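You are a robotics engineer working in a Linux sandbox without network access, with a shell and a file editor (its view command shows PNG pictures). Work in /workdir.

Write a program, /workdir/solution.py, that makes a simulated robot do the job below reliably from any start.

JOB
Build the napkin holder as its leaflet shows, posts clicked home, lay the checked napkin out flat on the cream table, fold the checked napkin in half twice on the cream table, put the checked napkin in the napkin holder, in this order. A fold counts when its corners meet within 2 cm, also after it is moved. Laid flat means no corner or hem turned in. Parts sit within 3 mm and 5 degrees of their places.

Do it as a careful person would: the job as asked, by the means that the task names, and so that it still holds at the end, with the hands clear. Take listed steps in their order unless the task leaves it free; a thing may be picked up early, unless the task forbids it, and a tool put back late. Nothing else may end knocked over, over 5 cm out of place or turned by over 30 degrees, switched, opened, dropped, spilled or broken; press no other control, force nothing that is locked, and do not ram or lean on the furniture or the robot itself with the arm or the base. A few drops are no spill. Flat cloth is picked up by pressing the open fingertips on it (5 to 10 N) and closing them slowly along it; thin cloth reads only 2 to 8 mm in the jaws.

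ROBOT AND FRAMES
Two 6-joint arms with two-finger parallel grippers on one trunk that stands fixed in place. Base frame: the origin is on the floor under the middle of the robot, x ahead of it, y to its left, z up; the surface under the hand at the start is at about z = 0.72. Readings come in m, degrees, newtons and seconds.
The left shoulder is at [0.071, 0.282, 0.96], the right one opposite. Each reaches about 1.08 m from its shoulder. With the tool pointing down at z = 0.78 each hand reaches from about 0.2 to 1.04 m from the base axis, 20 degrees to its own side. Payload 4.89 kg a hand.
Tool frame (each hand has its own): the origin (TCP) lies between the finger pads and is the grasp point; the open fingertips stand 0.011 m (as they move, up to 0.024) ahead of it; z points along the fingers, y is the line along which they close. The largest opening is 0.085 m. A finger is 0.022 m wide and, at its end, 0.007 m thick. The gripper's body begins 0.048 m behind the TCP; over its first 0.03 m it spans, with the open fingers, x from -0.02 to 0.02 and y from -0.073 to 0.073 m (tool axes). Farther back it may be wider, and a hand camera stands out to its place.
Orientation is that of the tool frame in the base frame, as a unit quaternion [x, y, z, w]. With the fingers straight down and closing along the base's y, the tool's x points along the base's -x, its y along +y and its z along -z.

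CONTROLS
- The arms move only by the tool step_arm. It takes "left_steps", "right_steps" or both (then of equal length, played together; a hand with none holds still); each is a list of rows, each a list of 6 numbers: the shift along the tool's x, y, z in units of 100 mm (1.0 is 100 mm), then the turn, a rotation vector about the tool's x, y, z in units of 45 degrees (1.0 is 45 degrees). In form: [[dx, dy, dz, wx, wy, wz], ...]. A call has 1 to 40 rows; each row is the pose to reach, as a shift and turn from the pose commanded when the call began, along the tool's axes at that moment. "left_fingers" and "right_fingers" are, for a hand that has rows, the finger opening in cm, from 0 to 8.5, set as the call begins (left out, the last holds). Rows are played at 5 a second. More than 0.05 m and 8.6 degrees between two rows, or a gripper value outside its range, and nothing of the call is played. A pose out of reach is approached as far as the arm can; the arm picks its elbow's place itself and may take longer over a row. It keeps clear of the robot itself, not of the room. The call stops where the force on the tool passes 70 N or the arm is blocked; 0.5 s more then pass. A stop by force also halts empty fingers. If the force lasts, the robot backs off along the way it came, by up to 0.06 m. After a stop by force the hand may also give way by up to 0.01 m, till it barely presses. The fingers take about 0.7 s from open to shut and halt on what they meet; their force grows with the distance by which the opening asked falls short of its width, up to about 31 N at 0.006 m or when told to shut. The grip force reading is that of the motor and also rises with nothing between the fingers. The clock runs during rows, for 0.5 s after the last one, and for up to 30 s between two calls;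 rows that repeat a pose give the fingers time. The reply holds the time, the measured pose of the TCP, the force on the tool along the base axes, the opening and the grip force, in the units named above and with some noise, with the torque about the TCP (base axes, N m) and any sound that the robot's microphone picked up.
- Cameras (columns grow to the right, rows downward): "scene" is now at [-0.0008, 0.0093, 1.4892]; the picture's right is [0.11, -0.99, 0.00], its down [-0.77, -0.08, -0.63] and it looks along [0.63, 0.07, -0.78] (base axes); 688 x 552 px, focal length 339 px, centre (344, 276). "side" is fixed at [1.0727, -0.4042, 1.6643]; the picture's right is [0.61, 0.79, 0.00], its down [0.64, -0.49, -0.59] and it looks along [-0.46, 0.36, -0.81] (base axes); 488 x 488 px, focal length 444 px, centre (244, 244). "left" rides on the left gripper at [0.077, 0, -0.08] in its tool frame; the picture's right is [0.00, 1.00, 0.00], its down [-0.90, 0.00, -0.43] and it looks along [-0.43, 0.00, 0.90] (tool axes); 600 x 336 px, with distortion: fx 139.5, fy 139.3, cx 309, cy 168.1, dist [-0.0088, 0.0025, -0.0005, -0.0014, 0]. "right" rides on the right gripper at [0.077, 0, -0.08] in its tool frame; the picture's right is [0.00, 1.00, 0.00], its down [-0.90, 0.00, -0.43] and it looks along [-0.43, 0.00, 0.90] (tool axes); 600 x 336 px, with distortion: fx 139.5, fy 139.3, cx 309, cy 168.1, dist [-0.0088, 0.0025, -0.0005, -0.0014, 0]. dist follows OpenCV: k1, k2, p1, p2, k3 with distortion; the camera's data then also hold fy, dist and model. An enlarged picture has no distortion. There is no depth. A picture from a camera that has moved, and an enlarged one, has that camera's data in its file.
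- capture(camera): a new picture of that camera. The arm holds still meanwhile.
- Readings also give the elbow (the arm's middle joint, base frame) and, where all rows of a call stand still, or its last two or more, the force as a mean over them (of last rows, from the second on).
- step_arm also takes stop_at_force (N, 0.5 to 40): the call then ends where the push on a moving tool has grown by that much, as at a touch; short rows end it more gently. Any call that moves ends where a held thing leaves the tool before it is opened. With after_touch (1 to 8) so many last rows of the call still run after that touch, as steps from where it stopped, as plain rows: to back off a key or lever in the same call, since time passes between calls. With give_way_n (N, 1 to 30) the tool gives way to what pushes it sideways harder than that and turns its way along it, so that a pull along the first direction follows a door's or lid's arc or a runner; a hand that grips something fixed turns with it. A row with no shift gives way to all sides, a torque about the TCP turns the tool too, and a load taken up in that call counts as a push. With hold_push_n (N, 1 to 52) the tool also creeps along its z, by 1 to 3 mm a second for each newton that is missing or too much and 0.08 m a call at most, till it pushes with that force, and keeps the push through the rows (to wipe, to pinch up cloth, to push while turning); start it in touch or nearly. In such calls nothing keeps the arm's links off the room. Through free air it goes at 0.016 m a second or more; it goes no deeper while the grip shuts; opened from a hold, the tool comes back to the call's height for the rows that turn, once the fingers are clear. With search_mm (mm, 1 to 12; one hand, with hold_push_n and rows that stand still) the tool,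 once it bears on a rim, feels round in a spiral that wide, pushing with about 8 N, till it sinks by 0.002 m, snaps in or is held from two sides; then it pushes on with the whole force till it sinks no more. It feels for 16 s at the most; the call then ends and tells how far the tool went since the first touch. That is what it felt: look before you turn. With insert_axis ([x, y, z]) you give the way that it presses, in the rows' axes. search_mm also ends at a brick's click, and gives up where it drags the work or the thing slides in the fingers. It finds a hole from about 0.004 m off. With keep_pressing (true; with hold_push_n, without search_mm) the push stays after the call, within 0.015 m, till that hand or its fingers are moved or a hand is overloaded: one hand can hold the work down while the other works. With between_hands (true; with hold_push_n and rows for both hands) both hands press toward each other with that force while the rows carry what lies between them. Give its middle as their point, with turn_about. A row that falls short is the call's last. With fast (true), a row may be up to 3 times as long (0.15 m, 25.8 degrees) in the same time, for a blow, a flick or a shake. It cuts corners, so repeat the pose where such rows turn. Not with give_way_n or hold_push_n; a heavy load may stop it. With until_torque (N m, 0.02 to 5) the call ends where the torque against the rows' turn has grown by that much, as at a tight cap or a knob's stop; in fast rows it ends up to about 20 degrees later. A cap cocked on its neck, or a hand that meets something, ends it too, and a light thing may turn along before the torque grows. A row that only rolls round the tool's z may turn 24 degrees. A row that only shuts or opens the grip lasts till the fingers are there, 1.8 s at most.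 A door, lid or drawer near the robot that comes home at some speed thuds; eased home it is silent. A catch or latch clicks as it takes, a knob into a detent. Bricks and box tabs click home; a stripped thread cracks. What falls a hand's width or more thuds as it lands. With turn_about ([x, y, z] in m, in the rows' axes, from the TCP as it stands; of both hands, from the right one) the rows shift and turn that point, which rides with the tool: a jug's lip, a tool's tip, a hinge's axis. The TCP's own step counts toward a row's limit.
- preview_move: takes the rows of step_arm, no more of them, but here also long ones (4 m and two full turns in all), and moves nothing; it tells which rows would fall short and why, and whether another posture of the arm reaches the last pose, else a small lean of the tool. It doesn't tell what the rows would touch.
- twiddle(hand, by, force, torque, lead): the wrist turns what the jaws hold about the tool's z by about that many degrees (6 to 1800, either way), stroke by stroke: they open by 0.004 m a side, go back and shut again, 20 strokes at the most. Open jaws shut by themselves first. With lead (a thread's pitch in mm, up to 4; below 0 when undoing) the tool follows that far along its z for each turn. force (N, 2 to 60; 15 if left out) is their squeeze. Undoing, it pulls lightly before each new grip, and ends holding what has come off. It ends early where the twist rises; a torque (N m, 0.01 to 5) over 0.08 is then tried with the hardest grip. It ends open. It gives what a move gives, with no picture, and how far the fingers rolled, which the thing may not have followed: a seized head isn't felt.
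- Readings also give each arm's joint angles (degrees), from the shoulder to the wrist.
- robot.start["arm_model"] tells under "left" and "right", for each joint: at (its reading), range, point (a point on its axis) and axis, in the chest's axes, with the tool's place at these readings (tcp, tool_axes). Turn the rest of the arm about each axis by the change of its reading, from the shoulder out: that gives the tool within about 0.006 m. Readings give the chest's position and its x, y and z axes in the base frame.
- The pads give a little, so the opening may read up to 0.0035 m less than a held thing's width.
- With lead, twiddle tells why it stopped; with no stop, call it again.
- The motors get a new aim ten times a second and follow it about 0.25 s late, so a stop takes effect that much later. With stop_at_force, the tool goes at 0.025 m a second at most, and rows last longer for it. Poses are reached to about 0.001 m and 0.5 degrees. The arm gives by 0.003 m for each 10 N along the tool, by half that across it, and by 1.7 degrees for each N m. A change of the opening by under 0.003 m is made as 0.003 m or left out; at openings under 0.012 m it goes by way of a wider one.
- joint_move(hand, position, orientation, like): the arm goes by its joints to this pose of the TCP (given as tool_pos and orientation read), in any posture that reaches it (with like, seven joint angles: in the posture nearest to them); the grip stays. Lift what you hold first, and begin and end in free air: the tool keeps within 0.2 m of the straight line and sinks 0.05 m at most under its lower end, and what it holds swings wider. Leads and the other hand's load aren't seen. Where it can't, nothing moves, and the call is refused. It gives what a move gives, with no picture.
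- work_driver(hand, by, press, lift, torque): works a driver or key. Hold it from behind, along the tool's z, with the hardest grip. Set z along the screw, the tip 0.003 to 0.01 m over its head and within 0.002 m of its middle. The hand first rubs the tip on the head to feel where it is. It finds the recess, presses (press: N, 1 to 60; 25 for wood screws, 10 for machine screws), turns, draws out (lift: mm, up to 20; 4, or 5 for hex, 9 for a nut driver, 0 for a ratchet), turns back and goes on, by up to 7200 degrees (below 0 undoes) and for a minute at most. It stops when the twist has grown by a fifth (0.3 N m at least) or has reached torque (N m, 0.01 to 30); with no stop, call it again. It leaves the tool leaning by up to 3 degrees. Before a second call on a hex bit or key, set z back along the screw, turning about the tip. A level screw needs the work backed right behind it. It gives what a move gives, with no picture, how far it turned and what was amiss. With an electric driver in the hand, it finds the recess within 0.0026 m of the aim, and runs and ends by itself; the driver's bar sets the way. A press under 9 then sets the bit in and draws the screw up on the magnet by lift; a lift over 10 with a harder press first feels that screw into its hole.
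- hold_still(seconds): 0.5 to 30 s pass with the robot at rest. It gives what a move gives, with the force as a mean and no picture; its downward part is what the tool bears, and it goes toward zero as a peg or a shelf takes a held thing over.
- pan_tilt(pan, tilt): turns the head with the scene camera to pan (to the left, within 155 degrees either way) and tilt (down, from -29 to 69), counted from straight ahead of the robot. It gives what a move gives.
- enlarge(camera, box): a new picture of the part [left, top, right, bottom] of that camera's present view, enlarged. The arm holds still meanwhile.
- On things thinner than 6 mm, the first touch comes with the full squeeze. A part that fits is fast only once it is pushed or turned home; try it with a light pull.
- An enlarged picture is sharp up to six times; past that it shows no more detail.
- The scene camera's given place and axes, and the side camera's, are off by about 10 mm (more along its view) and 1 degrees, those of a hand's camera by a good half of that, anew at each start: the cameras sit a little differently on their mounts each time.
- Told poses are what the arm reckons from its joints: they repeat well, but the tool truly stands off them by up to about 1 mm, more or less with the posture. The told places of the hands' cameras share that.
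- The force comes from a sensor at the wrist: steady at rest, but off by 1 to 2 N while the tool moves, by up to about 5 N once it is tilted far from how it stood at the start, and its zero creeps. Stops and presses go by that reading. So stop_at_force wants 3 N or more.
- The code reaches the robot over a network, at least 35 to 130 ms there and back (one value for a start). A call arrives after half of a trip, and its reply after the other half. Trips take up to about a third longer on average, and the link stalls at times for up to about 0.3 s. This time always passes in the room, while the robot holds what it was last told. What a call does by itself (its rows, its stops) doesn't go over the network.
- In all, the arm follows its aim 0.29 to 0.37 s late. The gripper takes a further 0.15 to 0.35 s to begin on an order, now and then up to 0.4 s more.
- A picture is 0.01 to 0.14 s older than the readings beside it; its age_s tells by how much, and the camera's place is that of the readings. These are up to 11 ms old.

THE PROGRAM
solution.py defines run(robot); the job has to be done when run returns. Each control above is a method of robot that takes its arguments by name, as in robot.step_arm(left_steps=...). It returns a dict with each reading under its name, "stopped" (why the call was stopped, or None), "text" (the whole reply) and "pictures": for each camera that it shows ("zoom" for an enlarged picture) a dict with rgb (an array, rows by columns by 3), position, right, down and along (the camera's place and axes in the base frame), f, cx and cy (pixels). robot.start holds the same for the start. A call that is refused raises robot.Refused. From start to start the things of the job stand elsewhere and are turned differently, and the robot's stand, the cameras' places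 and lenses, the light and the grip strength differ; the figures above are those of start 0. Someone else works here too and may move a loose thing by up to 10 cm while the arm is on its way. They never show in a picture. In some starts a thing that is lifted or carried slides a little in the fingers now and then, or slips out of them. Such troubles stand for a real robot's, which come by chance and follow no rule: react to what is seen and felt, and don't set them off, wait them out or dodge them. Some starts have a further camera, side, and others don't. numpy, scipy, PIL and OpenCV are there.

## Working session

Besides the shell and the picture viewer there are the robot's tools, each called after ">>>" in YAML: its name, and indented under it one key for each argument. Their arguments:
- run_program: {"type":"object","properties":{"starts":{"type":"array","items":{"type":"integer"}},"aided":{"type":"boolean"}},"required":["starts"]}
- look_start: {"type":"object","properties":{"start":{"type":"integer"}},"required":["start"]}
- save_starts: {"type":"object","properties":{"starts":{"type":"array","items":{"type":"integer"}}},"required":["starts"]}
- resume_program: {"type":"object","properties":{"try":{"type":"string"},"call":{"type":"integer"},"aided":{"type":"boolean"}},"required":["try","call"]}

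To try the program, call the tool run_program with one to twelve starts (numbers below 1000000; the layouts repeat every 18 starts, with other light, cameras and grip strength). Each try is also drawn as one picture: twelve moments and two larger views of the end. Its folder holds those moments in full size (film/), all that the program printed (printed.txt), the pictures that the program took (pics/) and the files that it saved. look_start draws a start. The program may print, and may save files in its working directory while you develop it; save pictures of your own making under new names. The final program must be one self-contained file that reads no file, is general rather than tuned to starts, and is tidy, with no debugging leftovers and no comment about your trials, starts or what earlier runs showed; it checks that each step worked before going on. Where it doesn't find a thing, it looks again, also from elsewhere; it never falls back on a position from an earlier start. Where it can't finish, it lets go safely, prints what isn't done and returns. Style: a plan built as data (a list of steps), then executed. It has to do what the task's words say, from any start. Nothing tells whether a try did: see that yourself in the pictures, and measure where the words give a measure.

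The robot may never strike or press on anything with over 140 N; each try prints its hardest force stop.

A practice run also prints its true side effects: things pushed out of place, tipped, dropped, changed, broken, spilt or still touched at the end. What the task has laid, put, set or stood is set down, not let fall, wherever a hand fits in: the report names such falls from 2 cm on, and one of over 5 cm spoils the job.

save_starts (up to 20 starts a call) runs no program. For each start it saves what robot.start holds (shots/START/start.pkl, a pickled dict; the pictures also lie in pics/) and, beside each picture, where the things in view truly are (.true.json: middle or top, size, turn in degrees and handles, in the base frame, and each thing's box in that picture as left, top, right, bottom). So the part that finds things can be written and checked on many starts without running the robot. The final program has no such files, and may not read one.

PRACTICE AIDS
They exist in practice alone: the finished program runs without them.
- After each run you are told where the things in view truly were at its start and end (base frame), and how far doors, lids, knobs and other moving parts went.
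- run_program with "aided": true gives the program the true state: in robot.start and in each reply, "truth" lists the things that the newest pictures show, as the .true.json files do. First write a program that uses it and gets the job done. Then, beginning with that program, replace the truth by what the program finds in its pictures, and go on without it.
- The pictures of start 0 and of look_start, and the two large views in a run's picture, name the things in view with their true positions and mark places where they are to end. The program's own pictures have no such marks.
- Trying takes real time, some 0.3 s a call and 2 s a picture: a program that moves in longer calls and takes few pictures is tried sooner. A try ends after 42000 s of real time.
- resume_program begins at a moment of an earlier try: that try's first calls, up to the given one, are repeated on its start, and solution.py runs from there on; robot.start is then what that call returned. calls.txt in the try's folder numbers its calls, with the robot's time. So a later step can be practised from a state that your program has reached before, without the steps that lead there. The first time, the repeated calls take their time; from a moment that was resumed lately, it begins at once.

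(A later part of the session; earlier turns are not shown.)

```bash
cd /workdir && cat src/core.py
```

```text
import collections
import functools
import itertools
import re

import cv2
import numpy as np
from scipy import ndimage, optimize
from scipy.spatial.transform import Rotation

HANDS = ("left", "right")
TABLE = 0.72
UP = np.array([0.0, 0.0, 1.0])
DOWN = np.diag([-1.0, 1.0, -1.0])
TIP = 0.024


class Trouble(Exception):
    """A step did not work out."""


# ---------------------------------------------------------------- geometry

def vec(*values):
    return np.array(values, float)


def norm(v):
    return float(np.linalg.norm(v))


def unit(v):
    return np.asarray(v, float) / max(norm(v), 1e-12)


def at_height(p, z):
    return vec(p[0], p[1], z)


def heading(v):
    return float(np.degrees(np.arctan2(v[1], v[0])))


def direction(degrees):
    return vec(np.cos(np.radians(degrees)), np.sin(np.radians(degrees)), 0)


def wrap(degrees, period=360.0):
    return (degrees + period / 2) % period - period / 2


def rotation(rotvec):
    return cv2.Rodrigues(np.asarray(rotvec, float))[0]


def turn(axis, degrees):
    return rotation(unit(axis) * np.radians(degrees))


def pose(position, axes=None):
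    frame = np.eye(4)
    frame[:3, 3] = position
    if axes is not None:
        frame[:3, :3] = axes
    return frame


def shifted(frame, shift):
    return pose(frame[:3, 3] + shift, frame[:3, :3])


def apply(frame, points):
    return np.asarray(points) @ frame[:3, :3].T + frame[:3, 3]


def facing(yaw, tilt=0.0, lean=0.0):
    """Tool axes: fingers down and the camera's back towards `yaw`; `tilt` swings the fingertips
    forward about the closing line, `lean` swings them to the left."""
    return turn(UP, yaw) @ turn((1, 0, 0), lean) @ turn((0, 1, 0), -tilt) @ DOWN


def swing_and_yaw(axes):
    pivot = np.cross(-UP, axes[:, 2])
    swing = unit(pivot) * np.arctan2(norm(pivot), -axes[2, 2])
    return swing, heading(-(rotation(-swing) @ axes)[:, 0])


# ---------------------------------------------------------------- the arms

class Arm:
    """Closed-form inverse kinematics of one arm, elbow up, from the robot's own arm model."""

    def __init__(self, name, start):
        model = start["arm_model"][name]
        points = np.array(model["point"]) + start["chest position"]
        across = unit(model["axis"][1])
        flat = [p - across * (p @ across) for p in points]
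        self.mirror = vec(1, -1 if name == "left" else 1, 1)
        self.root = points[0]
        self.upper, self.fore = norm(flat[3] - flat[1]), norm(flat[4] - flat[3])
        self.side = abs((points[5] - points[0]) @ across)
        self.wrist = abs((points[6] - points[5]) @ unit(model["axis"][5]))
        self.hand = abs((np.array(model["tcp"]) - model["point"][5]) @ unit(model["axis"][6]))
        self.limits = np.delete(np.array(model["range"]), 2, 0)

    def solve(self, frame):
        """Joint angles and the places of shoulder, elbow, forearm's end and two wrist joints."""
        x, z = frame[:3, 0] * self.mirror, frame[:3, 2] * self.mirror
        centre = (frame[:3, 3] - self.root) * self.mirror - z * self.hand
        if np.hypot(*centre[:2]) < self.side + 0.05:
            return None
        pan = heading(centre) - np.degrees(np.arcsin(self.side / np.hypot(*centre[:2])))
        out, across = direction(pan), direction(pan + 90)
        link = unit(np.cross(z, across))
        end = centre - link * self.wrist - across * self.side
        bend = (end @ end - self.upper ** 2 - self.fore ** 2) / (2 * self.upper * self.fore)
        if abs(bend) >= 1:
            return None
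        elbow = np.arccos(bend)
        lift = np.arctan2(end @ out, end[2]) - np.arctan2(self.fore * np.sin(elbow), self.upper + self.fore * bend)
        pitch = np.degrees(lift + elbow) - wrap(np.degrees(np.arctan2(link @ out, link[2])) - 90)
        roll = np.degrees(np.arctan2(np.cross(x, link) @ z, -x @ link))
        angles = vec(pan, np.degrees(lift), np.degrees(elbow), pitch, np.degrees(np.arccos(z @ across)), roll)
        knee = self.upper * (out * np.sin(lift) + UP * np.cos(lift))
        places = np.array([across * self.side, knee, end, end + across * self.side, centre])
        return angles, places * self.mirror + self.root

    def margin(self, frame):
        """Degrees left to the nearest joint limit or singular posture; below 0 if out of reach."""
        solution = self.solve(frame)
        if solution is None:
            return -90.0
        q = solution[0]
        return float(min((q - self.limits[:, 0]).min(), (self.limits[:, 1] - q).min(),
                         q[2] - 10, q[4] - 20, 160 - q[4]))

    def yaw(self, frame):
        """The tool's yaw, counted so that a straight change of it keeps the last joint in range."""
        yaw = swing_and_yaw(frame[:3, :3])[1]
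        solution = self.solve(frame)
        rough = heading(frame[:3, 3] - self.root) if solution is None else \
            (solution[0][0] - solution[0][5]) * self.mirror[1]
        return rough + wrap(yaw - rough)

    def line(self, begin, end):
        """The pose as a function of the share of the way, and the turn in degrees."""
        swings = [swing_and_yaw(f[:3, :3])[0] for f in (begin, end)]
        yaws = [self.yaw(f) for f in (begin, end)]

        def between(s):
            axes = rotation(swings[0] + s * (swings[1] - swings[0])) @ facing(yaws[0] + s * (yaws[1] - yaws[0]))
            return pose(begin[:3, 3] + s * (end[:3, 3] - begin[:3, 3]), axes)

        stops = [between(s)[:3, :3] for s in np.linspace(0, 1, 5)]
        return between, 4 * max(np.degrees(Rotation.from_matrix(a.T @ b).magnitude())
                                for a, b in zip(stops, stops[1:]))


class Rig:
    """The robot's calls, in poses of the base frame."""

    def __init__(self, robot):
        self.robot = robot
        self.state, self.snaps = dict(robot.start), 0
        self.arms = {hand: Arm(hand, robot.start) for hand in HANDS}

    def call(self, name, **arguments):
        reply = getattr(self.robot, name)(**arguments)
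        self.state.update(reply)
        self.snaps += bool(re.search(r"heard:.*(snap|click)", reply["text"]))
        return reply

    def tool(self, hand):
        return pose(self.state[hand + "_tool_pos"], Rotation.from_quat(self.state[hand + "_orientation"]).as_matrix())

    def place(self, hand):
        return np.array(self.state[hand + "_tool_pos"])

    def force(self, hand):
        return np.array(self.state[hand + "_ft_force"])

    def opening(self, hand):
        return self.state[hand + "_opening"]

    def rows(self, paths, speed):
        """Cut the hands' paths, which have equally many stops, into rows that they play together."""
        rows = {hand: [] for hand in paths}
        last = {hand: self.tool(hand) for hand in paths}
        for stops in zip(*paths.values()):
            goal = dict(zip(paths, stops))
            lines = {hand: self.arms[hand].line(last[hand], goal[hand]) for hand in paths}
            count = max(max(norm(goal[h][:3, 3] - last[h][:3, 3]) * 5 / speed, lines[h][1] / 8.2) for h in paths)
            count = max(1, int(np.ceil(count - 0.02)))
            for hand in paths:
                rows[hand] += [lines[hand][0](k / count) for k in range(1, count + 1)]
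            last = goal
        return rows

    def follow(self, paths, speed=0.24, fingers=None, rest=0, **options):
        """Move along straight pieces at `speed` (m/s); `fingers` is an opening in m."""
        rows = self.rows(paths, speed)
        rows = {hand: frames + frames[-1:] * rest for hand, frames in rows.items()}
        origin = {hand: self.tool(hand) for hand in paths}
        for first in range(0, len(next(iter(rows.values()))), 40):
            arguments = dict(options)
            for hand, frames in rows.items():
                steps = [np.linalg.inv(origin[hand]) @ frame for frame in frames[first:first + 40]]
                arguments[hand + "_steps"] = [
                    np.r_[s[:3, 3] * 10, Rotation.from_matrix(s[:3, :3]).as_rotvec() * 4 / np.pi].tolist()
                    for s in steps]
                origin[hand] = origin[hand] @ steps[-1]
                if fingers is not None:
                    arguments[hand + "_fingers"] = 100 * float(fingers)
            reply = self.call("step_arm", **arguments)
            if reply["stopped"]:
                break
        return reply

    def move(self, hand, *stops, **options):
        return self.follow({hand: stops}, **options)

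    def nudge(self, hand, shift, **options):
        return self.move(hand, shifted(self.tool(hand), shift), **options)

    def stay(self, hands, rows=2, fingers=None, **options):
        for hand in [hands] if isinstance(hands, str) else hands:
            options[hand + "_steps"] = [[0.0] * 6] * rows
            if fingers is not None:
                options[hand + "_fingers"] = 100 * float(fingers)
        return self.call("step_arm", **options)
```

```bash
cd /workdir && cat src/eye.py src/outline.py src/hands.py
```

```text
# ---------------------------------------------------------------- pictures

class View:
    """An undistorted picture; `frame` holds the camera's place and its right, down and along axes."""

    def __init__(self, picture, trim=np.eye(4), white=None):
        self.rgb, self.white = picture["rgb"], white
        self.told = camera_frame(picture)
        self.frame = self.told @ trim
        self.f, self.centre = picture["f"], vec(picture["cx"], picture["cy"]) - 0.5
        self.logs = np.log(cv2.GaussianBlur(self.rgb.astype(np.float32), (0, 0), 0.7) + 12)
        self.fingers = []

    @property
    def place(self):
        return self.frame[:3, 3]

    def project(self, points):
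        local = (np.asarray(points) - self.place) @ self.frame[:3, :3]
        return self.centre + self.f * local[..., :2] / np.maximum(local[..., 2:], 1e-4)

    def scale(self, points):
        """Pixels to the metre at these points."""
        return self.f / np.maximum((points - self.place) @ self.frame[:3, 2], 0.02)

    def sample(self, pixels, image=None):
        """Colours at the pixels; NaN outside the picture."""
        image = self.rgb.astype(np.float32) if image is None else image
        grid = pixels.astype(np.float32).reshape(len(pixels), -1, 2)
        colours = cv2.remap(image, grid, None, cv2.INTER_LINEAR, borderValue=(np.nan,) * 3)
        return colours.reshape(pixels.shape[:-1] + image.shape[2:])


def camera_frame(picture):
    axes = np.column_stack([picture["right"], picture["down"], picture["along"]])
    return pose(picture["position"], Rotation.from_matrix(axes).as_matrix())


class Eye:
    """The camera on one hand; `trim` corrects its told place and `white` is the table's tint in it."""

    def __init__(self, rig, hand):
        self.rig, self.hand = rig, hand
        self.lens = View(rig.robot.start["pictures"][hand])
        self.mount = np.linalg.inv(rig.tool(hand)) @ self.lens.told
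        self.trim, self.white = np.eye(4), None

    def look(self, points=None):
        """An enlarged picture that takes in the points as far as it can, or else the whole view."""
        tool, size = self.rig.tool(self.hand), vec(*self.lens.rgb.shape[1::-1])
        low, high = vec(0, 0), size
        if points is not None:
            self.lens.frame = tool @ self.mount @ self.trim
            pixels = self.lens.project(points).clip(0, size)
            low, high = pixels.min(0), pixels.max(0)
        half = np.maximum((high - low) / 2, 24)
        middle = ((low + high) / 2).clip(half, size - half)
        box = np.r_[np.floor(middle - half), np.ceil(middle + half)].astype(int).tolist()
        picture = self.rig.call("enlarge", camera=self.hand, box=box)["pictures"]["zoom"]
        # The camera's place is reckoned from the tool's reading, so that the two can't disagree.
        place = self.rig.place(self.hand) + camera_frame(picture)[:3, :3] @ self.mount[:3, :3].T @ self.mount[:3, 3]
        view = View({**picture, "position": place}, self.trim, self.white)
        view.fingers = [(fingers_shape(round(self.rig.opening(self.hand), 3)), tool)]
        if self.white is None:
            view.white = self.white = table_white(view)
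        return view

    def aim(self, target, distance, axes, slope=0.2):
        """The tool pose with these axes whose camera sees the target, at that slope towards the fingers."""
        return pose(target - axes @ (unit((-slope, 0, 1)) * distance + self.mount[:3, 3]), axes)


# ---------------------------------------------------------------- the napkin's outline

SIDE, CHECK, BLUR = 0.331, 0.083, 0.0035
Tip = collections.namedtuple("Tip", "place out angle")


class Outline:
    """The napkin as it lies, seen from above: `mask` and `stripes` are maps on the plan."""

    def __init__(self, plan, mask, stripes):
        contours, _ = cv2.findContours(mask.astype(np.uint8), cv2.RETR_EXTERNAL, cv2.CHAIN_APPROX_NONE)
        rim = ndimage.gaussian_filter1d(plan.places(max(contours, key=len)[:, 0, ::-1]), 1.0, axis=0, mode="wrap")
        along = np.cumsum(np.linalg.norm(rim - np.roll(rim, 1, 0), axis=1))
        self.rim = np.column_stack([np.interp(np.arange(along[0], along[-1], 0.002), along, v) for v in rim.T])
        self.plan, self.mask, self.stripes = plan, mask, stripes & mask
        self.middle = plan.places(np.argwhere(mask).mean(0))
        self.share = mask.sum() * plan.cell ** 2 / SIDE ** 2
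        self.depths = (ndimage.distance_transform_edt(mask) - ndimage.distance_transform_edt(~mask)) * plan.cell

    def depth(self, points):
        """How far the points lie inside the outline."""
        return ndimage.map_coordinates(self.depths, self.plan.cells(np.atleast_2d(points)).T, order=1, mode="nearest")

    def edge(self, point, way):
        """Where the cloth ends on the way from the point."""
        ray = point + np.outer(np.arange(0, SIDE, 0.001), unit(way))
        return ray[np.argmax(self.depth(ray) < 0)] - unit(way) * BLUR

    def tip(self, way):
        """The outline's farthest point that way, the way in which it points and its angle."""
        place, cloth = self.rim[np.argmax(self.rim @ way)], self.plan.places(np.argwhere(self.mask))
        near = cloth[np.linalg.norm(cloth - place, axis=1) < 0.06]
        out = unit(place - near.mean(0))
        return Tip(place - out * BLUR, out, len(near) * self.plan.cell ** 2 / (np.pi * 0.06 ** 2) * 360)

    def band(self, angle):
        """The middle of the napkin along that heading if its hems ran across it, and how well the stripes agree."""
        normal = direction(angle)
        rim = (self.rim - self.middle) @ normal
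        stripes = (self.plan.places(np.argwhere(self.stripes)) - self.middle) @ normal
        spare = (SIDE - np.ptp(rim)) / 2
        middles = (rim.max() + rim.min()) / 2 + np.linspace(-1, 1, 41) * max(spare, 0)

        def near(values, line):
            return np.exp(-((values - middles[:, None] - line) / 0.005) ** 2).sum(1)

        scores = sum(near(stripes, k * CHECK) for k in (-1, 0, 1)) + sum(near(rim, k * SIDE / 2) for k in (-1, 1))
        return scores.max() * ramp(spare, -0.02, -0.003), angle, middles[scores.argmax()]

    def corners(self):
        """Where the four corners would be, in turn, if nothing were turned in."""
        first = max(self.band(angle) for angle in np.arange(0, 180, 1.5))
        first = max(self.band(first[1] + angle) for angle in np.arange(-1, 1.1, 0.5))
        second = max(self.band(first[1] + 90 + angle) for angle in np.arange(-8, 8.1, 0.5))
        normals = np.array([direction(first[1]), direction(second[1]), UP])
        return np.array([self.middle + np.linalg.solve(normals, (first[2] + a * SIDE / 2, second[2] + b * SIDE / 2, 0))
                         for a, b in ((1, 1), (-1, 1), (-1, -1), (1, -1))])

    def gaps(self):
        """Points along the hems' proper places, corners first, as (distance from the cloth, point, way out)."""
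        centre, found = self.corners.mean(0), []
        for share, (corner, following) in itertools.product(np.arange(8) / 8, zip(self.corners, np.roll(self.corners, -1, 0))):
            point = corner + share * (following - corner)
            out = unit((corner + following) / 2 - centre) if share else unit(corner - centre)
            nearest = self.rim[np.linalg.norm(self.rim - point, axis=1).argmin()]
            found.append((-self.depth(point)[0], point, unit(out * 0.008 + point - nearest)))
        return found

    @property
    def flat(self):
        return self.share > 0.95 and max(gap for gap, _, _ in self.gaps()) < 0.012

    def box(self):
        """The middle of the smallest rectangle around the outline and its two sides as vectors, the longer first."""
        corners = self.plan.places(cv2.boxPoints(cv2.minAreaRect(self.plan.cells(self.rim).astype(np.float32))))
        return corners.mean(0), *sorted((corners[1] - corners[0], corners[2] - corners[1]), key=norm, reverse=True)

    def measures(self, length, width):
        """Is it a rectangle of about that size?"""
        _, long, short = self.box()
        return (-0.022 < norm(long) - length < 0.02 and -0.022 < norm(short) - width < 0.02
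                and self.share * SIDE ** 2 > 0.85 * norm(long) * norm(short))


def blueness(view, points):
    """How much bluer than the table the points look; NaN where they are out of the picture or behind the fingers."""
    red, _, blue = untinted(view)
    rays = (points - view.place) @ view.fingers[0][1][:3, :3]
    return np.where(-rays[..., 0] < 0.65 * rays[..., 2], view.sample(view.project(points), blue - red), np.nan)


def trace(view, middle, allowed, height=TABLE):
    """The napkin's outline, or None, and whether all of it shows. `allowed` tells at which points it may lie."""
    plan = Plan(middle, 0.45, 0.002, height + 0.003)
    places = plan.grid()
    blue = blueness(view, places)
    shown = np.isfinite(blue)
    blue = np.where(shown & allowed(places), blue, 0)
    core = ndimage.binary_opening(blue > 0.42, iterations=2)
    labels, count = ndimage.label(ndimage.binary_dilation(core, iterations=5))
    if not count:
        return None, False
    near = labels == 1 + ndimage.sum(core, labels, range(1, count + 1)).argmax()
    mask = ndimage.binary_fill_holes(ndimage.binary_closing(near & (blue > 0.15), iterations=2))
    mask = ndimage.binary_opening(mask)
    if mask.sum() * plan.cell ** 2 < 0.004:
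        return None, False
    red = plan.draw(view, view.logs[..., 0])
    stripes = cv2.morphologyEx(np.nan_to_num(red), cv2.MORPH_TOPHAT, np.ones((7, 7))) > 0.25
    return Outline(plan, mask, stripes), bool(ndimage.binary_erosion(shown, iterations=3)[mask].all())


# ---------------------------------------------------------------- hands on cloth

AHEAD, LEFT = vec(1, 0, 0), vec(0, 1, 0)
SIDES = {"left": 1, "right": -1}
PUSH = 6


def look_down(bench, middle, distance, half=None):
    """A picture from as straight above the place as either hand's camera can get."""
    options, blocks = [], bench.blocks()
    for hand, yaw, lean in itertools.product(HANDS, (0, 90, -90, 170, -170), range(0, 60, 10)):
        root = bench.rig.arms[hand].root
        axes = turn(direction(heading(middle - root) - 90), lean) @ facing(yaw)
        tool = bench.eyes[hand].aim(middle, distance, axes, 0.07)
        if bench.room(hand, tool, 0.085, blocks) > 0.02:
            options.append((lean + abs(yaw) / 40 + 3 * norm(middle - root), hand, tool))
    if not options:
        raise Trouble("no camera gets over that place")
    _, hand, tool = min(options, key=lambda option: option[0])
    bench.take_over(hand)
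    bench.travel(hand, tool, fingers=0.085)
    return bench.eyes[hand].look(None if half is None else area(middle, half, 0))


def on_holder(bench, points, margin):
    return np.abs(apply(np.linalg.inv(bench.holder), points)[..., :2]).max(-1) < SLAB.half[0] + margin


def see_napkin(bench):
    """The napkin's outline on the table; where it is not all in view, the camera follows it or searches."""
    places = [bench.spot + LEFT * y for y in (0, 0.3, -0.3, -0.6)]
    middle, distance = bench.napkin if bench.napkin is not None else places[1], 0.46

    def allowed(points):
        hidden = (points[..., 0] > bench.back + 0.01) & (points[..., 1] < bench.back_end - 0.03)
        return (inside(bench.table, points) > -0.02) & ~on_holder(bench, points, 0.005) & ~hidden

    for _ in range(6):
        view = look_down(bench, middle, distance, 0.55 * distance)
        napkin, whole = trace(view, middle, allowed)
        dbg_cloth(bench, view, napkin, whole)
        if whole and norm(napkin.middle - middle) < 0.12:
            bench.napkin = at_height(napkin.middle, TABLE)
            return napkin
        if napkin is None and not places:
            break
        middle = places.pop(0) if napkin is None else at_height(napkin.middle, TABLE)
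        distance = min(distance + 0.04, 0.56)
    raise Trouble("the napkin does not show on the table")


def touching(point, axes, opening=0.0):
    """The tool pose whose fingertips stand over the point, with their lowest edge at its height."""
    drop = 0.011 * abs(axes[2, 0]) + (opening / 2 + 0.007) * abs(axes[2, 1])
    return pose(point + UP * drop - axes[:, 2] * tip_reach(opening), axes)


def leaning(way, degrees):
    """The turn that swings the fingertips back against that way."""
    return turn(direction(heading(way) + 90), degrees)


def fingertips(bench, hand):
    return apply(bench.rig.tool(hand), UP * tip_reach(bench.rig.opening(hand)))


def reaching(bench, hand, point, axes, opening=0.0, most=60):
    """Like touching, with the tool swung out of these axes as little as the arm needs, by `most` degrees at most."""
    arm, tools = bench.rig.arms[hand], []
    pivot = direction(heading(point - arm.root) - 90)
    for swing in (swing for swing in (0, 10, -10, 20, -20, 30, 40, 50, 60) if swing <= most):
        tools.append(touching(point, turn(pivot, swing) @ axes, opening))
        if arm.margin(tools[-1]) > 10:
            return tools[-1]
    return max(tools, key=arm.margin)


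def contacts(bench, hand, point, across, opening):
    """The poses, cheapest first with their cost, that put both fingertips on the table about the point, to close
    along `across`."""
    found, arm, blocks = [], bench.rig.arms[hand], bench.blocks()[1:]
    for side, tilt in itertools.product((90, -90), (0, 8, -8, 15, -15, 28, -28, 40, -40)):
        axes = facing(heading(across) + side, tilt)
        tool = touching(at_height(point - axes[:, 0] * 0.011 * np.sign(tilt), TABLE), axes, opening)
        if all(bench.room(hand, shifted(tool, shift), 0.06, blocks) > 0 for shift in (across * 0.03, -across * 0.03, UP * 0.1)):
            found.append((abs(tilt) / 20 + (arm.yaw(tool) / 250) ** 2 + max(0, 12 - arm.margin(tool)) / 8, tool))
    return sorted(found, key=lambda contact: contact[0])


def apart(bench, tools):
    """The least distance between the two hands and arms in these poses."""
    balls, own = [], hand_balls(0.06)
    for hand, tool in tools.items():
        joints = bench.rig.arms[hand].solve(tool)[1]
        links = np.linspace(joints[:-1], joints[1:], 5).reshape(-1, 3)
        balls.append(np.r_[np.c_[apply(tool, own[:, :3]), own[:, 3]], np.c_[links, np.full(len(links), 0.072)]])
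    first, second = balls[0][:, None], balls[1]
    return (np.linalg.norm((first - second)[..., :3], axis=2) - (first + second)[..., 3]).min()


def passes(bench, start, stops, blocks):
    """Can the hands go on from the start through the stops, each a pose by hand, without winding a wrist round?"""
    arms, legs = bench.rig.arms, []
    for stop in stops:
        for hand, tool in stop.items():
            if arms[hand].margin(tool) < 6 or abs(arms[hand].yaw(tool) - arms[hand].yaw(start[hand])) > 100:
                return False
            if bench.room(hand, tool, 0.02, blocks[1:] if apply(tool, UP * TIP)[2] < TABLE + 0.02 else blocks) < 0.001:
                return False
            legs.append((hand, start[hand], tool))
        if len(stop) == 2 and apart(bench, stop) < 0.004:
            return False
        start = stop
    return all(bench.room(hand, arms[hand].line(begin, end)[0](0.5), 0.02, blocks[1:]) > 0 for hand, begin, end in legs)


def both_contacts(bench, options, drags, count=4):
    """The cheapest pairs of the two hands' contacts, as (cost, tools), in which they stay apart while they shut."""
    found = {}
    for left, right in sorted(itertools.product(*(contact[:14] for contact in options)), key=lambda pair: pair[0][0] + pair[1][0]):
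        tools = dict(zip(HANDS, (left[1], right[1])))
        sides = tuple(tool[:3, 1] @ contact[0][1][:3, 1] > 0 for tool, contact in zip(tools.values(), options))
        if sides not in found and all(apart(bench, {hand: shifted(tools[hand], drag * share) for hand, drag in zip(HANDS, drags)}) > 0.012
                                      for share in (1, 0)):
            found[sides] = left[0] + right[0], tools
    return list(found.values())[:count]


def held_line(tools):
    """The middle, on the table, between the shut fingertips, and the way from there to those of the first hand."""
    tips = [at_height(apply(tool, UP * TIP), TABLE) for tool in tools.values()]
    return (tips[0] + tips[-1]) / 2, (tips[0] - tips[-1]) / 2


def swung(bench, tools, place, spin, way, lean, spread=0.0):
    """The hands moved as one to that place: turned about the vertical by `spin`, leaned, and each by `spread` farther
    from the other."""
    half = held_line(tools)[1]
    half = turn(UP, spin) @ (half + unit(half) * spread)
    return {hand: reaching(bench, hand, place + half * SIDES[hand], leaning(way, lean) @ turn(UP, spin) @ tool[:3, :3], most=20)
            for hand, tool in tools.items()}


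def hover(bench, tools, opening):
    """Bring one hand or both to 0.1 m over these poses; two hands come in together, each from its own side."""
    rig, blocks = bench.rig, bench.blocks()
    above = {hand: shifted(tool, UP * 0.1) for hand, tool in tools.items()}
    if len(tools) == 1:
        bench.take_over(*tools)
        return bench.travel(*next(iter(above.items())), fingers=opening)
    for hand in sorted(HANDS, key=lambda hand: abs(rig.place(hand)[1])):
        aside = (shifted(above[hand], (LEFT * SIDES[hand] + UP / 3) * y) for y in (0.12, 0.08, 0.04))
        bench.travel(hand, next((tool for tool in aside if bench.room(hand, tool, opening, blocks) > 0.005), above[hand]), fingers=opening)
    glide(bench, [above], 0.15)


def check_unmoved(bench, hand, napkin):
    """Make sure, from close by, that the napkin still lies as it was seen."""
    view, rim = bench.eyes[hand].look(napkin.rim), napkin.rim[::5]
    rim = rim[np.linalg.norm(rim - fingertips(bench, hand), axis=1) < 0.22]
    inward = np.array([unit(napkin.middle - point) for point in rim])
    within, beyond = blueness(view, rim + inward * 0.018), blueness(view, rim - inward * 0.022)
    wrong = np.sum(within < 0.1) + np.sum(beyond > 0.35)
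    note('unmoved', wrong, np.isfinite(within).sum())
    if wrong > 0.25 * np.isfinite(within).sum() + 2:
        raise Trouble("the napkin is no longer where it was")


def press_on(bench, tools, push):
    """Lower the fingertips from above these poses till they press on the cloth."""
    rig = bench.rig
    rig.follow({hand: [shifted(tool, UP * 0.025)] for hand, tool in tools.items()}, speed=0.12)
    rig.follow({hand: [shifted(tool, UP * 0.002)] for hand, tool in tools.items()}, speed=0.025, stop_at_force=6)
    rig.stay(list(tools), 4, hold_push_n=push)


def holding(bench, hand):
    return 0.0007 < bench.rig.opening(hand) < 0.018


def pinch(bench, tools, drags, push=PUSH):
    """Pinch the cloth up; while it shuts, each hand moves by its drag."""
    rig = bench.rig
    press_on(bench, tools, push)
    longest = max(norm(drag) for drag in drags.values())
    rig.follow({hand: [shifted(rig.tool(hand), drags[hand])] for hand in tools}, speed=max(longest / 4, 0.001),
               rest=1 if longest else 4, fingers=0.008, hold_push_n=push)
    # The fingers shut tight only once they no longer bear hard on the table.
    rig.follow({hand: [shifted(rig.tool(hand), UP * 0.00065 * max(rig.force(hand)[2] - 1.5, push - 2))] for hand in tools}, rest=4, fingers=0)
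    note('pinch', [(rig.opening(hand), rig.state[hand + '_gripper_force']) for hand in tools])
    if not all(holding(bench, hand) for hand in tools):
        raise Trouble("the fingers did not catch the cloth")


def release(bench, opening, stops):
    """Open the fingers and draw them off the cloth through the stops."""
    bench.rig.stay(list(stops[0]), 4, fingers=opening)
    bench.rig.follow({hand: [stop[hand] for stop in stops] for hand in stops[0]}, speed=0.1)


def glide(bench, stops, speed, **options):
    """Move through the stops, each a tool pose by hand, and make sure that the hands arrive."""
    reply = bench.rig.follow({hand: [stop[hand] for stop in stops] for hand in stops[0]}, speed=speed, **options)
    if reply["stopped"] or any(norm(bench.rig.place(hand) - tool[:3, 3]) > 0.01 for hand, tool in stops[-1].items()):
        raise Trouble(f"the hands did not get there: {reply['stopped']}")


def carry(bench, stops, speed):
    """Move the cloth through the stops."""
    glide(bench, stops, speed)
    if not all(holding(bench, hand) for hand in stops[0]):
        raise Trouble("the cloth has slipped from the fingers")


def present(bench, hands):
    return {hand: bench.rig.tool(hand) for hand in hands}


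def draw_taut(bench, most):
    """Move the hands apart, each by `most` at most, till the cloth pulls; tells how far each is to stay out."""
    before = held_line(present(bench, HANDS))[1]
    bench.rig.follow({hand: [shifted(bench.rig.tool(hand), unit(before) * side * most)] for hand, side in SIDES.items()},
                     speed=0.025, stop_at_force=3)
    after = held_line(present(bench, HANDS))[1]
    note('span', round(2 * norm(before), 3), round(2 * norm(after), 3))
    return max(0.0, norm(after) - norm(before) - 0.003)


def part_hands(bench):
    """Where the arms lie close together, draw each hand back to its own side."""
    rig = bench.rig
    if apart(bench, present(bench, HANDS)) < 0.08:
        rig.follow({hand: [shifted(rig.tool(hand), unit(at_height(rig.arms[hand].root - rig.place(hand), 0)) * 0.06 + LEFT * side * 0.08)]
                    for hand, side in SIDES.items()}, speed=0.15)


def free_hands(bench):
    """Lay whatever cloth the hands still hold on the free spot, let go and draw the hands back."""
    rig = bench.rig
    hands = [hand for hand in HANDS if holding(bench, hand)]
    if hands and max(fingertips(bench, hand)[2] for hand in hands) < TABLE + 0.07:
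        rig.stay(hands, 4, fingers=0.025)
        hands = []
    if hands:
        tools = present(bench, hands)
        middle, half = held_line(tools)
        height = max(fingertips(bench, hand)[2] for hand in hands) - TABLE + 0.05
        for place in (middle + UP * height, bench.spot + UP * height, bench.spot + UP * 0.03):
            rig.follow({hand: [reaching(bench, hand, place + half * SIDES[hand], facing(rig.arms[hand].yaw(tool)))]
                        for hand, tool in tools.items()}, speed=0.15)
        release(bench, 0.06, [{hand: shifted(rig.tool(hand), UP * 0.12) for hand in hands}])
        bench.napkin, bench.trail = bench.spot, None
    for hand in HANDS:
        if rig.place(hand)[2] < TABLE + 0.15:
            rig.nudge(hand, UP * 0.04 - rig.tool(hand)[:3, 2] * 0.04, speed=0.1)
    part_hands(bench)
    for hand in HANDS:
        bench.park(hand)
```

```bash
cd /workdir && cat src/room.py src/flat.py
```

```text
# ---------------------------------------------------------------- a place for the napkin

def bare_cells(view, plan):
    """Where the view shows smooth table or the napkin."""
    maps = colour_maps(view)
    grain = np.hypot(*np.gradient(cv2.GaussianBlur(view.logs[..., 1], (0, 0), 0.8)))
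    napkin = ndimage.binary_opening(plan.draw(view, maps["napkin"]) > 0.5, iterations=2)
    smooth = plan.draw(view, maps["table"] * ramp(grain, 0.05, 0.025)) > 0.5
    return ndimage.binary_opening(smooth | ndimage.binary_dilation(napkin, iterations=10), np.ones((13, 13)))


def survey(bench):
    """Find how far the things behind the holder reach; tells how far the holder can slide to the right."""
    holder = bench.holder[:3, 3]
    plan = Plan(holder, 0.9, 0.005)
    places = plan.grid()
    free = on_holder(bench, places, 0.035)
    for y in (-0.35, 0, 0.4):
        view = look_down(bench, at_height(holder + LEFT * y, TABLE), 0.5)
        free |= bare_cells(view, plan)
        dbg(view, 'map')
    taken = ~ndimage.binary_closing(free, iterations=3) & (inside(bench.table, places) > 0.04)
    taken = places[ndimage.binary_opening(taken, np.ones((5, 5)))] - holder
    behind = taken[(taken[:, 0] > 0.12) & (taken[:, 0] < 0.26) & (np.abs(taken[:, 1]) < 0.45)] + holder
    if len(behind):
        bench.back, bench.back_end = max(bench.back, behind[:, 0].min()), behind[:, 1].max() + 0.02
    beside = taken[(np.abs(taken[:, 0]) < 0.1) & (taken[:, 1] < 0)]
    return min(0.45, -beside[:, 1].max(initial=-1) - SLAB.half[0] - 0.02)


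def leeway(points, blocks):
    """How far the points on the table stay from the blocks."""
    return room_around(np.c_[points[:, :2], np.full(len(points), TABLE + 0.01), np.zeros(len(points))], blocks)


def clearance(bench, points, blocks):
    """How far the points on the table stay from its edge and from the blocks."""
    return min(inside(bench.table, points).min(), leeway(points, blocks))


def rim_of(middle, along, length, width):
    """Points round a rectangle whose length lies along that way."""
    spots = np.array([(a, b) for a in (-0.5, 0, 0.5) for b in (-0.5, 0, 0.5)])
    return middle + spots @ (along * length, np.cross(UP, along) * width)


def strain(bench, spot):
    """How awkward it is for the arms to work on a napkin that is spread out about the spot."""
    total = 0.0
    for hand, side in SIDES.items():
        near, far = (norm(at_height(spot + vec(x, side * SIDE / 2, 0) - bench.rig.arms[hand].root, 0))
                     for x in (-SIDE / 2, SIDE / 2))
        total += (max(0, far - 0.8) / 0.1) ** 2 + (max(0, 0.45 - near) / 0.07) ** 2
    return total + (max(0, 0.57 - spot[0]) / 0.06) ** 2 + (max(0, abs(spot[1]) - 0.05) / 0.12) ** 2


def make_room(bench):
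    """Choose a free spot for the napkin that both hands reach, and slide the holder to the right of it."""
    bench.heap = None
    check_holder(bench)
    run, holder, blocks = survey(bench), bench.holder[:3, 3], bench.fixtures()[1:]

    def cost(spot):
        shift = max(0, holder[1] - spot[1] + 0.43)
        spare = clearance(bench, rim_of(spot, AHEAD, SIDE, SIDE + 0.08), blocks)
        if spare < 0.01 or shift > run + 0.07:
            return np.inf
        return strain(bench, spot) + shift + 20 * max(0, shift - run) + 40 * max(0, 0.035 - spare)

    bench.spot = min(Plan(holder, 0.6, 0.015).grid().reshape(-1, 3), key=cost)
    if cost(bench.spot) == np.inf:
        raise Trouble("there is no room on the table for the napkin")
    shift = min(run, holder[1] - bench.spot[1] + 0.43)
    note('room', bench.spot, 'run', run, 'shift', shift, 'back', bench.back, bench.back_end, 'holder', holder)
    if shift > 0.025:
        pull_holder(bench, RIGHT_SLAT, -LEFT * shift - AHEAD * min(0.03, shift / 4))


# ---------------------------------------------------------------- laying the napkin out flat

BITE, IRON, ONE_LAYER = 0.05, 0.07, 0.0022
FINE, LIGHT, FLIP = (0.02, 0.04), 3, True
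Hold = collections.namedtuple("Hold", "point across drag")
Drape = collections.namedtuple("Drape", "drop span length width")
CONE, TRIANGLE, SQUARE = Drape(0.42, 0, 0.45, 0.18), Drape(0.235, 0.42, 0.25, 0.46), Drape(0.3, 0.29, SIDE, SIDE)
Grasp = collections.namedtuple("Grasp", "cost shape holds front bite apex", defaults=(BITE, None))
Round = collections.namedtuple("Round", "cost grasp tools spin way turned centre run")


def beak_hold(tip, inset=0.028):
    """A pinch that folds the tip along its middle."""
    if inset is None and tip.angle > 82:
        return Hold(at_height(tip.place - tip.out * 0.034, TABLE), -tip.out, -tip.out * 0.02)
    return Hold(at_height(tip.place - tip.out * (inset or 0.028), TABLE), np.cross(UP, tip.out), np.zeros(3))


def hem_grasps(bench, cost, tips, front, apex=None):
    """The napkin hangs open from the two ends of a hem, the better the nearer to them it is held."""
    inset, bite = (0.028, BITE) if bench.missed else FINE
    for order in (tips, tips[::-1]):
        if unit(order[0].place - order[1].place)[1] > -0.25:
            hand = next((hand for hand, tip in zip(HANDS, order) if tip is apex), None)
            yield Grasp(cost, SQUARE, {hand: beak_hold(tip, inset) for hand, tip in zip(HANDS, order)}, front, bite, hand)


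def square_grasps(bench, napkin):
    """What is turned in should hang at the bottom."""
    corners = napkin.corners
    tips = [napkin.tip(unit(corner - corners.mean(0))) for corner in corners]
    gaps = [norm(tip.place - corner) + max(0, abs(tip.angle - 100) - 12) / 1200 for tip, corner in zip(tips, corners)]
    for k in range(4):
        if max(gaps[k], gaps[k - 1]) < 0.085:
            yield from hem_grasps(bench, 16 * (gaps[k] + gaps[k - 1]), (tips[k], tips[k - 1]), unit(corners[k] - corners[k - 3]))


def triangle_grasps(bench, napkin, ends):
    """Where the napkin lies folded from corner to corner, its short sides are hems."""
    up = unit(np.cross(UP, ends[0].place - ends[1].place))
    up *= np.sign(up @ (napkin.middle - ends[0].place))
    apex = napkin.tip(up)
    for end, other in (ends, ends[::-1]):
        side = apex.place - end.place
        if side @ up > 0.165 and apex.angle < 135 and 0.24 < norm(side) < 0.35:
            front = unit(np.cross(UP, side))
            yield from hem_grasps(bench, 0.7 + 6 * abs(SIDE - norm(side)) + max(0, end.angle - 65) / 60, (apex, end),
                                  front * np.sign(front @ (end.place - other.place)), apex)


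def grasps_on(bench, napkin, stale):
    """The ways to take the napkin, best first. Hung from a tip it becomes a cone with a corner at each end, and hung
    from these a triangle. When the last rounds have gained nothing, it all begins anew."""
    found = list(square_grasps(bench, napkin)) if napkin.share > 0.56 else []
    ways = [direction(angle) for angle in range(0, 360, 10)]
    longest = max(ways, key=lambda way: np.ptp(napkin.rim @ way))
    ends = [napkin.tip(way) for way in (longest, -longest)]
    chord = ends[0].place - ends[1].place
    if norm(chord) > 0.36:
        holds = dict(zip(HANDS, map(beak_hold, sorted(ends, key=lambda end: -end.place[1]))))
        sides = list(triangle_grasps(bench, napkin, ends)) if 0.38 < napkin.share < 0.65 else []
        cost = 1.9 + 8 * max(0, 0.42 - norm(chord)) + 0.8 * bool(sides)
        found += sides + [Grasp(cost, TRIANGLE, holds, unit(np.cross(UP, chord)) * sense) for sense in (1, -1)]
    knot = napkin.plan.places(np.argwhere(napkin.stripes).mean(0)) if napkin.stripes.any() else napkin.middle
    for tip in {tuple(tip.place.round(2)): tip for tip in map(napkin.tip, ways)}.values():
        free = norm(tip.place - knot) if bench.trail is None else (tip.place - napkin.middle) @ bench.trail
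        cost = 3.9 - 4 * min(free, 0.25) + max(0, tip.angle - 85) / 60 - 4 * stale
        found += [Grasp(cost, CONE, {hand: beak_hold(tip)}, tip.out) for hand in HANDS]
    found = [grasp._replace(cost=grasp.cost + sum(0.4 * (norm(hold.point - place) < 0.02) for hold in grasp.holds.values() for place in bench.missed))
             for grasp in found if all(inside(bench.table, hold.point + np.outer((-0.03, 0.03), hold.across)).min() > 0.008
                                       for hold in grasp.holds.values())]
    return sorted(found, key=lambda grasp: grasp.cost)


def ironing(tool, middle):
    """How a hand moves while it opens, so that the finger nearer to the napkin's middle stays where it is."""
    across = unit(at_height(tool[:3, 1], 0))
    return across * np.clip(2 * across @ unit(apply(tool, UP * TIP) - middle), -1, 1) * (IRON / 2 + 0.002)


def withdrawn(tool):
    return shifted(tool, UP * 0.03 - tool[:3, 2] * 0.07)


def course(bench, plan, tools, spread=0.0):
    """The stops that hang the napkin up and those that draw it onto the table."""
    shape, start, hang = plan.grasp.shape, held_line(tools)[0], plan.centre - plan.way * plan.run
    top, length = max(0.33, shape.drop + 0.075), plan.run + shape.length / 2 - 0.025
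    lifting = (swung(bench, tools, start + along * (hang - start) + UP * z * top, plan.spin * spun, AHEAD, 0, -0.006)
               for along, z, spun in ((0.02, 0.18, 0), (0.1, 0.5, 0.1), (0.35, 0.85, 0.4), (0.7, 1, 0.75), (1, 1, 1)))
    laying = (swung(bench, tools, hang + plan.way * along * length + UP * z * shape.drop, plan.spin, AHEAD, 0, spread)
              for along, z in ((0, 1.13), (0.24, 0.93), (0.52, 0.62), (0.76, 0.35), (0.94, 0.12), (1, 0.02)))
    return lifting, laying


def feasible(bench, plan, start, stops, blocks):
    """Can the hands pass the stops and then open on the table?"""
    stops, kept = itertools.tee(stops)
    if not passes(bench, start, stops, blocks):
        return False
    ends = {hand: shifted(tool, ironing(tool, plan.centre) * (not plan.turned)) for hand, tool in list(kept)[-1].items()}
    return all(bench.room(hand, place, IRON, blocks[1:]) > 0 for hand, tool in ends.items() for place in (tool, withdrawn(tool)))


def landings(bench, shape):
    """Where and which way that shape could be drawn onto the table, as (cost, way, centre, run)."""
    blocks = bench.blocks()[1:]
    for angle, x, y, drag in itertools.product(range(0, 360, 30), (0, -0.04, 0.04), (0, 0.07, 0.14), (0.09, 0.05, 0.01)):
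        way, centre, run = direction(angle), bench.spot + vec(x, y, 0), shape.length / 2 + drag
        foot = rim_of(centre - way * run, way, 0, shape.width)
        rim = rim_of(centre, way, shape.length, shape.width)
        if (clearance(bench, rim, blocks) > 0.005 and leeway(foot, blocks) > 0.015
                and (shape is not CONE or inside(bench.table, foot).min() > 0)):
            askew = abs(wrap(angle, 90)) / 300 if shape is SQUARE else abs(wrap(angle - 90 * (shape is CONE), 180)) / 100
            yield 1.2 * norm(centre - bench.spot) + 3 * (0.09 - drag) + askew + 5 * max(0, 0.07 - leeway(rim, blocks)), way, centre, run


def rounds_for(bench, grasp, places, turn_over):
    """All the rounds that begin with that grasp, feasible or not."""
    options = [contacts(bench, hand, hold.point, hold.across, grasp.bite) for hand, hold in grasp.holds.items()]
    if len(options) == 1:
        starts = [(cost, {hand: tool}) for hand in grasp.holds for cost, tool in options[0][:4]]
    else:
        starts = both_contacts(bench, options, [hold.drag for hold in grasp.holds.values()])
    sides = [(0, False)] + [(-0.6 if turn_over else 0.8, True)] * (grasp.shape is SQUARE)
    for (cost, tools), (more, turned), (effort, way, centre, run) in itertools.product(starts, sides, places):
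        spin = wrap(heading(way) - heading(grasp.front) + 180 * turned)
        if abs(spin) < (115 if len(tools) == 2 else 180):
            yield Round(grasp.cost + 0.1 * cost + more + effort + abs(spin) / 700, grasp, tools, spin, way, turned, centre, run)


def best_round(bench, napkin, stale, turn_over):
    """The cheapest round that the arms can do."""
    blocks, best = bench.blocks(), None
    places = {shape: list(landings(bench, shape)) for shape in (CONE, TRIANGLE, SQUARE)}
    for grasp in grasps_on(bench, napkin, stale):
        limit = np.inf if best is None else best.cost
        if grasp.cost - 0.6 * turn_over > limit:
            break
        for plan in sorted((plan for plan in rounds_for(bench, grasp, places[grasp.shape], turn_over) if plan.cost < limit),
                           key=lambda plan: plan.cost):
            tools = {hand: shifted(tool, grasp.holds[hand].drag) for hand, tool in plan.tools.items()}
            if feasible(bench, plan, tools, itertools.chain(*course(bench, plan, tools, 0.01)), blocks):
                best = plan
                break
    if best is None:
        raise Trouble("no hand reaches the napkin")
    return best


def iron_out(bench, hands, middle):
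    """Open the pinches on the table, so that the fingers smooth the gathered cloth away from its middle."""
    rig = bench.rig
    rig.stay(hands, 5, hold_push_n=PUSH)
    shifts = {hand: ironing(tool, middle) for hand, tool in present(bench, hands).items()}
    rig.follow({hand: [shifted(rig.tool(hand), shift)] for hand, shift in shifts.items()},
               speed=max(0.005, max(map(norm, shifts.values())) / 2), rest=2, fingers=IRON, hold_push_n=PUSH)
    rig.follow({hand: [shifted(tool, UP * 0.015), withdrawn(tool)] for hand, tool in present(bench, hands).items()}, speed=0.12)


def take_up(bench, napkin, plan):
    """Pinch the napkin; of a triangle's two apexes only one may get between the fingers."""
    grasp, tools = plan.grasp, plan.tools
    drags = {hand: hold.drag for hand, hold in grasp.holds.items()}
    hover(bench, tools, grasp.bite)
    try:
        pinch(bench, tools, drags, LIGHT if grasp.apex else PUSH)
        for push in (2.5, 2):
            if grasp.apex and bench.rig.opening(grasp.apex) > ONE_LAYER:
                iron_out(bench, [grasp.apex], napkin.middle)
                bench.rig.stay(grasp.apex, 3, fingers=grasp.bite)
                pinch(bench, {grasp.apex: tools[grasp.apex]}, {grasp.apex: drags[grasp.apex]}, push)
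    except Trouble:
        bench.missed += [hold.point for hand, hold in grasp.holds.items() if not holding(bench, hand)]
        iron_out(bench, list(tools), napkin.middle)
        raise
    bench.missed = []
    return present(bench, tools)


def spread_out(bench, napkin, plan):
    """One round: pinch the napkin up, let it hang, taut if from two hands, and draw it onto the table."""
    hands, shape = list(plan.tools), plan.grasp.shape
    dbg_plan('round', plan.tools)
    note('plan', {CONE: 'cone', TRIANGLE: 'tri', SQUARE: 'sq'}[shape], round(plan.cost, 2), round(plan.grasp.cost, 2), 'flip' * plan.turned, 'apex' * bool(plan.grasp.apex), plan.grasp.apex, 'bite', plan.grasp.bite, 'spin', round(plan.spin), 'way', round(heading(plan.way)), 'run', round(plan.run - shape.length / 2, 2), plan.centre[:2])
    tools = take_up(bench, napkin, plan)
    carry(bench, list(course(bench, plan, tools)[0]), 0.2)
    spread = 0.0
    if len(hands) == 2:
        slack = max(0.01, shape.span / 2 - norm(held_line(tools)[1]))
        most = next((most for most in (slack, slack / 2) if feasible(
            bench, plan, present(bench, hands), course(bench, plan, tools, most)[1], bench.blocks())), 0.01)
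        spread = draw_taut(bench, most + 0.008) - 0.008
        dbg_hang(bench)
    bench.napkin, bench.trail = plan.centre, -plan.way
    carry(bench, list(course(bench, plan, tools, spread)[1]), 0.16)
    dbg_hands(bench, 'laid', hands if shape is SQUARE else [])
    if plan.turned:
        release(bench, 0.05, [{hand: withdrawn(bench.rig.tool(hand)) for hand in hands}])
    else:
        iron_out(bench, hands, plan.centre)
    part_hands(bench)


def sweep(bench, gap, point, out):
    """Smooth the cloth out to the point: one fingertip holds it down while the other strokes outward."""
    rig, narrow, wide = bench.rig, 0.014, 0.084
    start = point - out * (np.clip(2 * gap + 0.012, 0.068, 0.13) - narrow / 2)
    options = [(cost + 2 * (rig.place(hand)[2] > TABLE + 0.2), hand, tool) for hand in HANDS
               for cost, tool in contacts(bench, hand, start + out * 0.02, out, narrow)[:1]]
    if options and inside(bench.table, start) > 0.025:
        _, hand, tool = min(options, key=lambda option: option[0])
        tool = shifted(tool, -out * 0.02)
        dbg_plan('sweep', {hand: tool})
        bench.take_over(hand)
        bench.travel(hand, shifted(tool, UP * 0.06), fingers=narrow)
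        press_on(bench, {hand: tool}, PUSH)
        rig.nudge(hand, out * (wide - narrow) / 2, speed=0.015, fingers=wide, hold_push_n=PUSH)
        rig.nudge(hand, UP * 0.06, speed=0.12)


def smooth(bench, napkin):
    """Sweep all the corners out, then whatever is still turned in, for as long as that helps."""
    least, before = -1, np.inf
    while napkin.share > 0.8:
        gaps = napkin.gaps()
        missing, chosen = sum(max(0, gap[0]) for gap in gaps), [gap for gap in gaps[:4] if gap[0] > least]
        worst = max((gap for gap in gaps[4:] if all(norm(gap[1] - other[1]) > 0.1 for other in chosen)), key=lambda gap: gap[0])
        chosen += [worst] if worst[0] > 0.01 else []
        if not chosen or missing > 0.75 * before:
            break
        for gap in sorted(chosen, key=lambda gap: gap[1][1] < napkin.middle[1]):
            sweep(bench, *gap)
        napkin, least, before = see_napkin(bench), 0.007, missing
    return napkin


def lay_flat(bench):
    """Spread and smooth the napkin, round by round, till its whole square shows within reach."""
    bench.folds, bench.missed, shares = 0, [], []
    napkin = see_napkin(bench)
    for _ in range(24):
        dbg_cap()
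        if dbg_flat(napkin, 0) and inside(bench.table, napkin.rim).min() > 0 and first_fold(bench, napkin) is not None:
            bench.seen = napkin
            return
        stale = len(shares) > 4 and max(shares[-4:]) < min(0.75, shares[-5] + 0.05)
        try:
            spread_out(bench, napkin, best_round(bench, napkin, stale, FLIP and napkin.share > 0.8 and not napkin.flat))
            napkin = smooth(bench, see_napkin(bench))
        except Trouble as trouble:
            note('TROUBLE', trouble)
            free_hands(bench)
            napkin = see_napkin(bench)
        shares = [napkin.share] if stale else shares + [napkin.share]
    raise Trouble("the napkin does not come flat")
```

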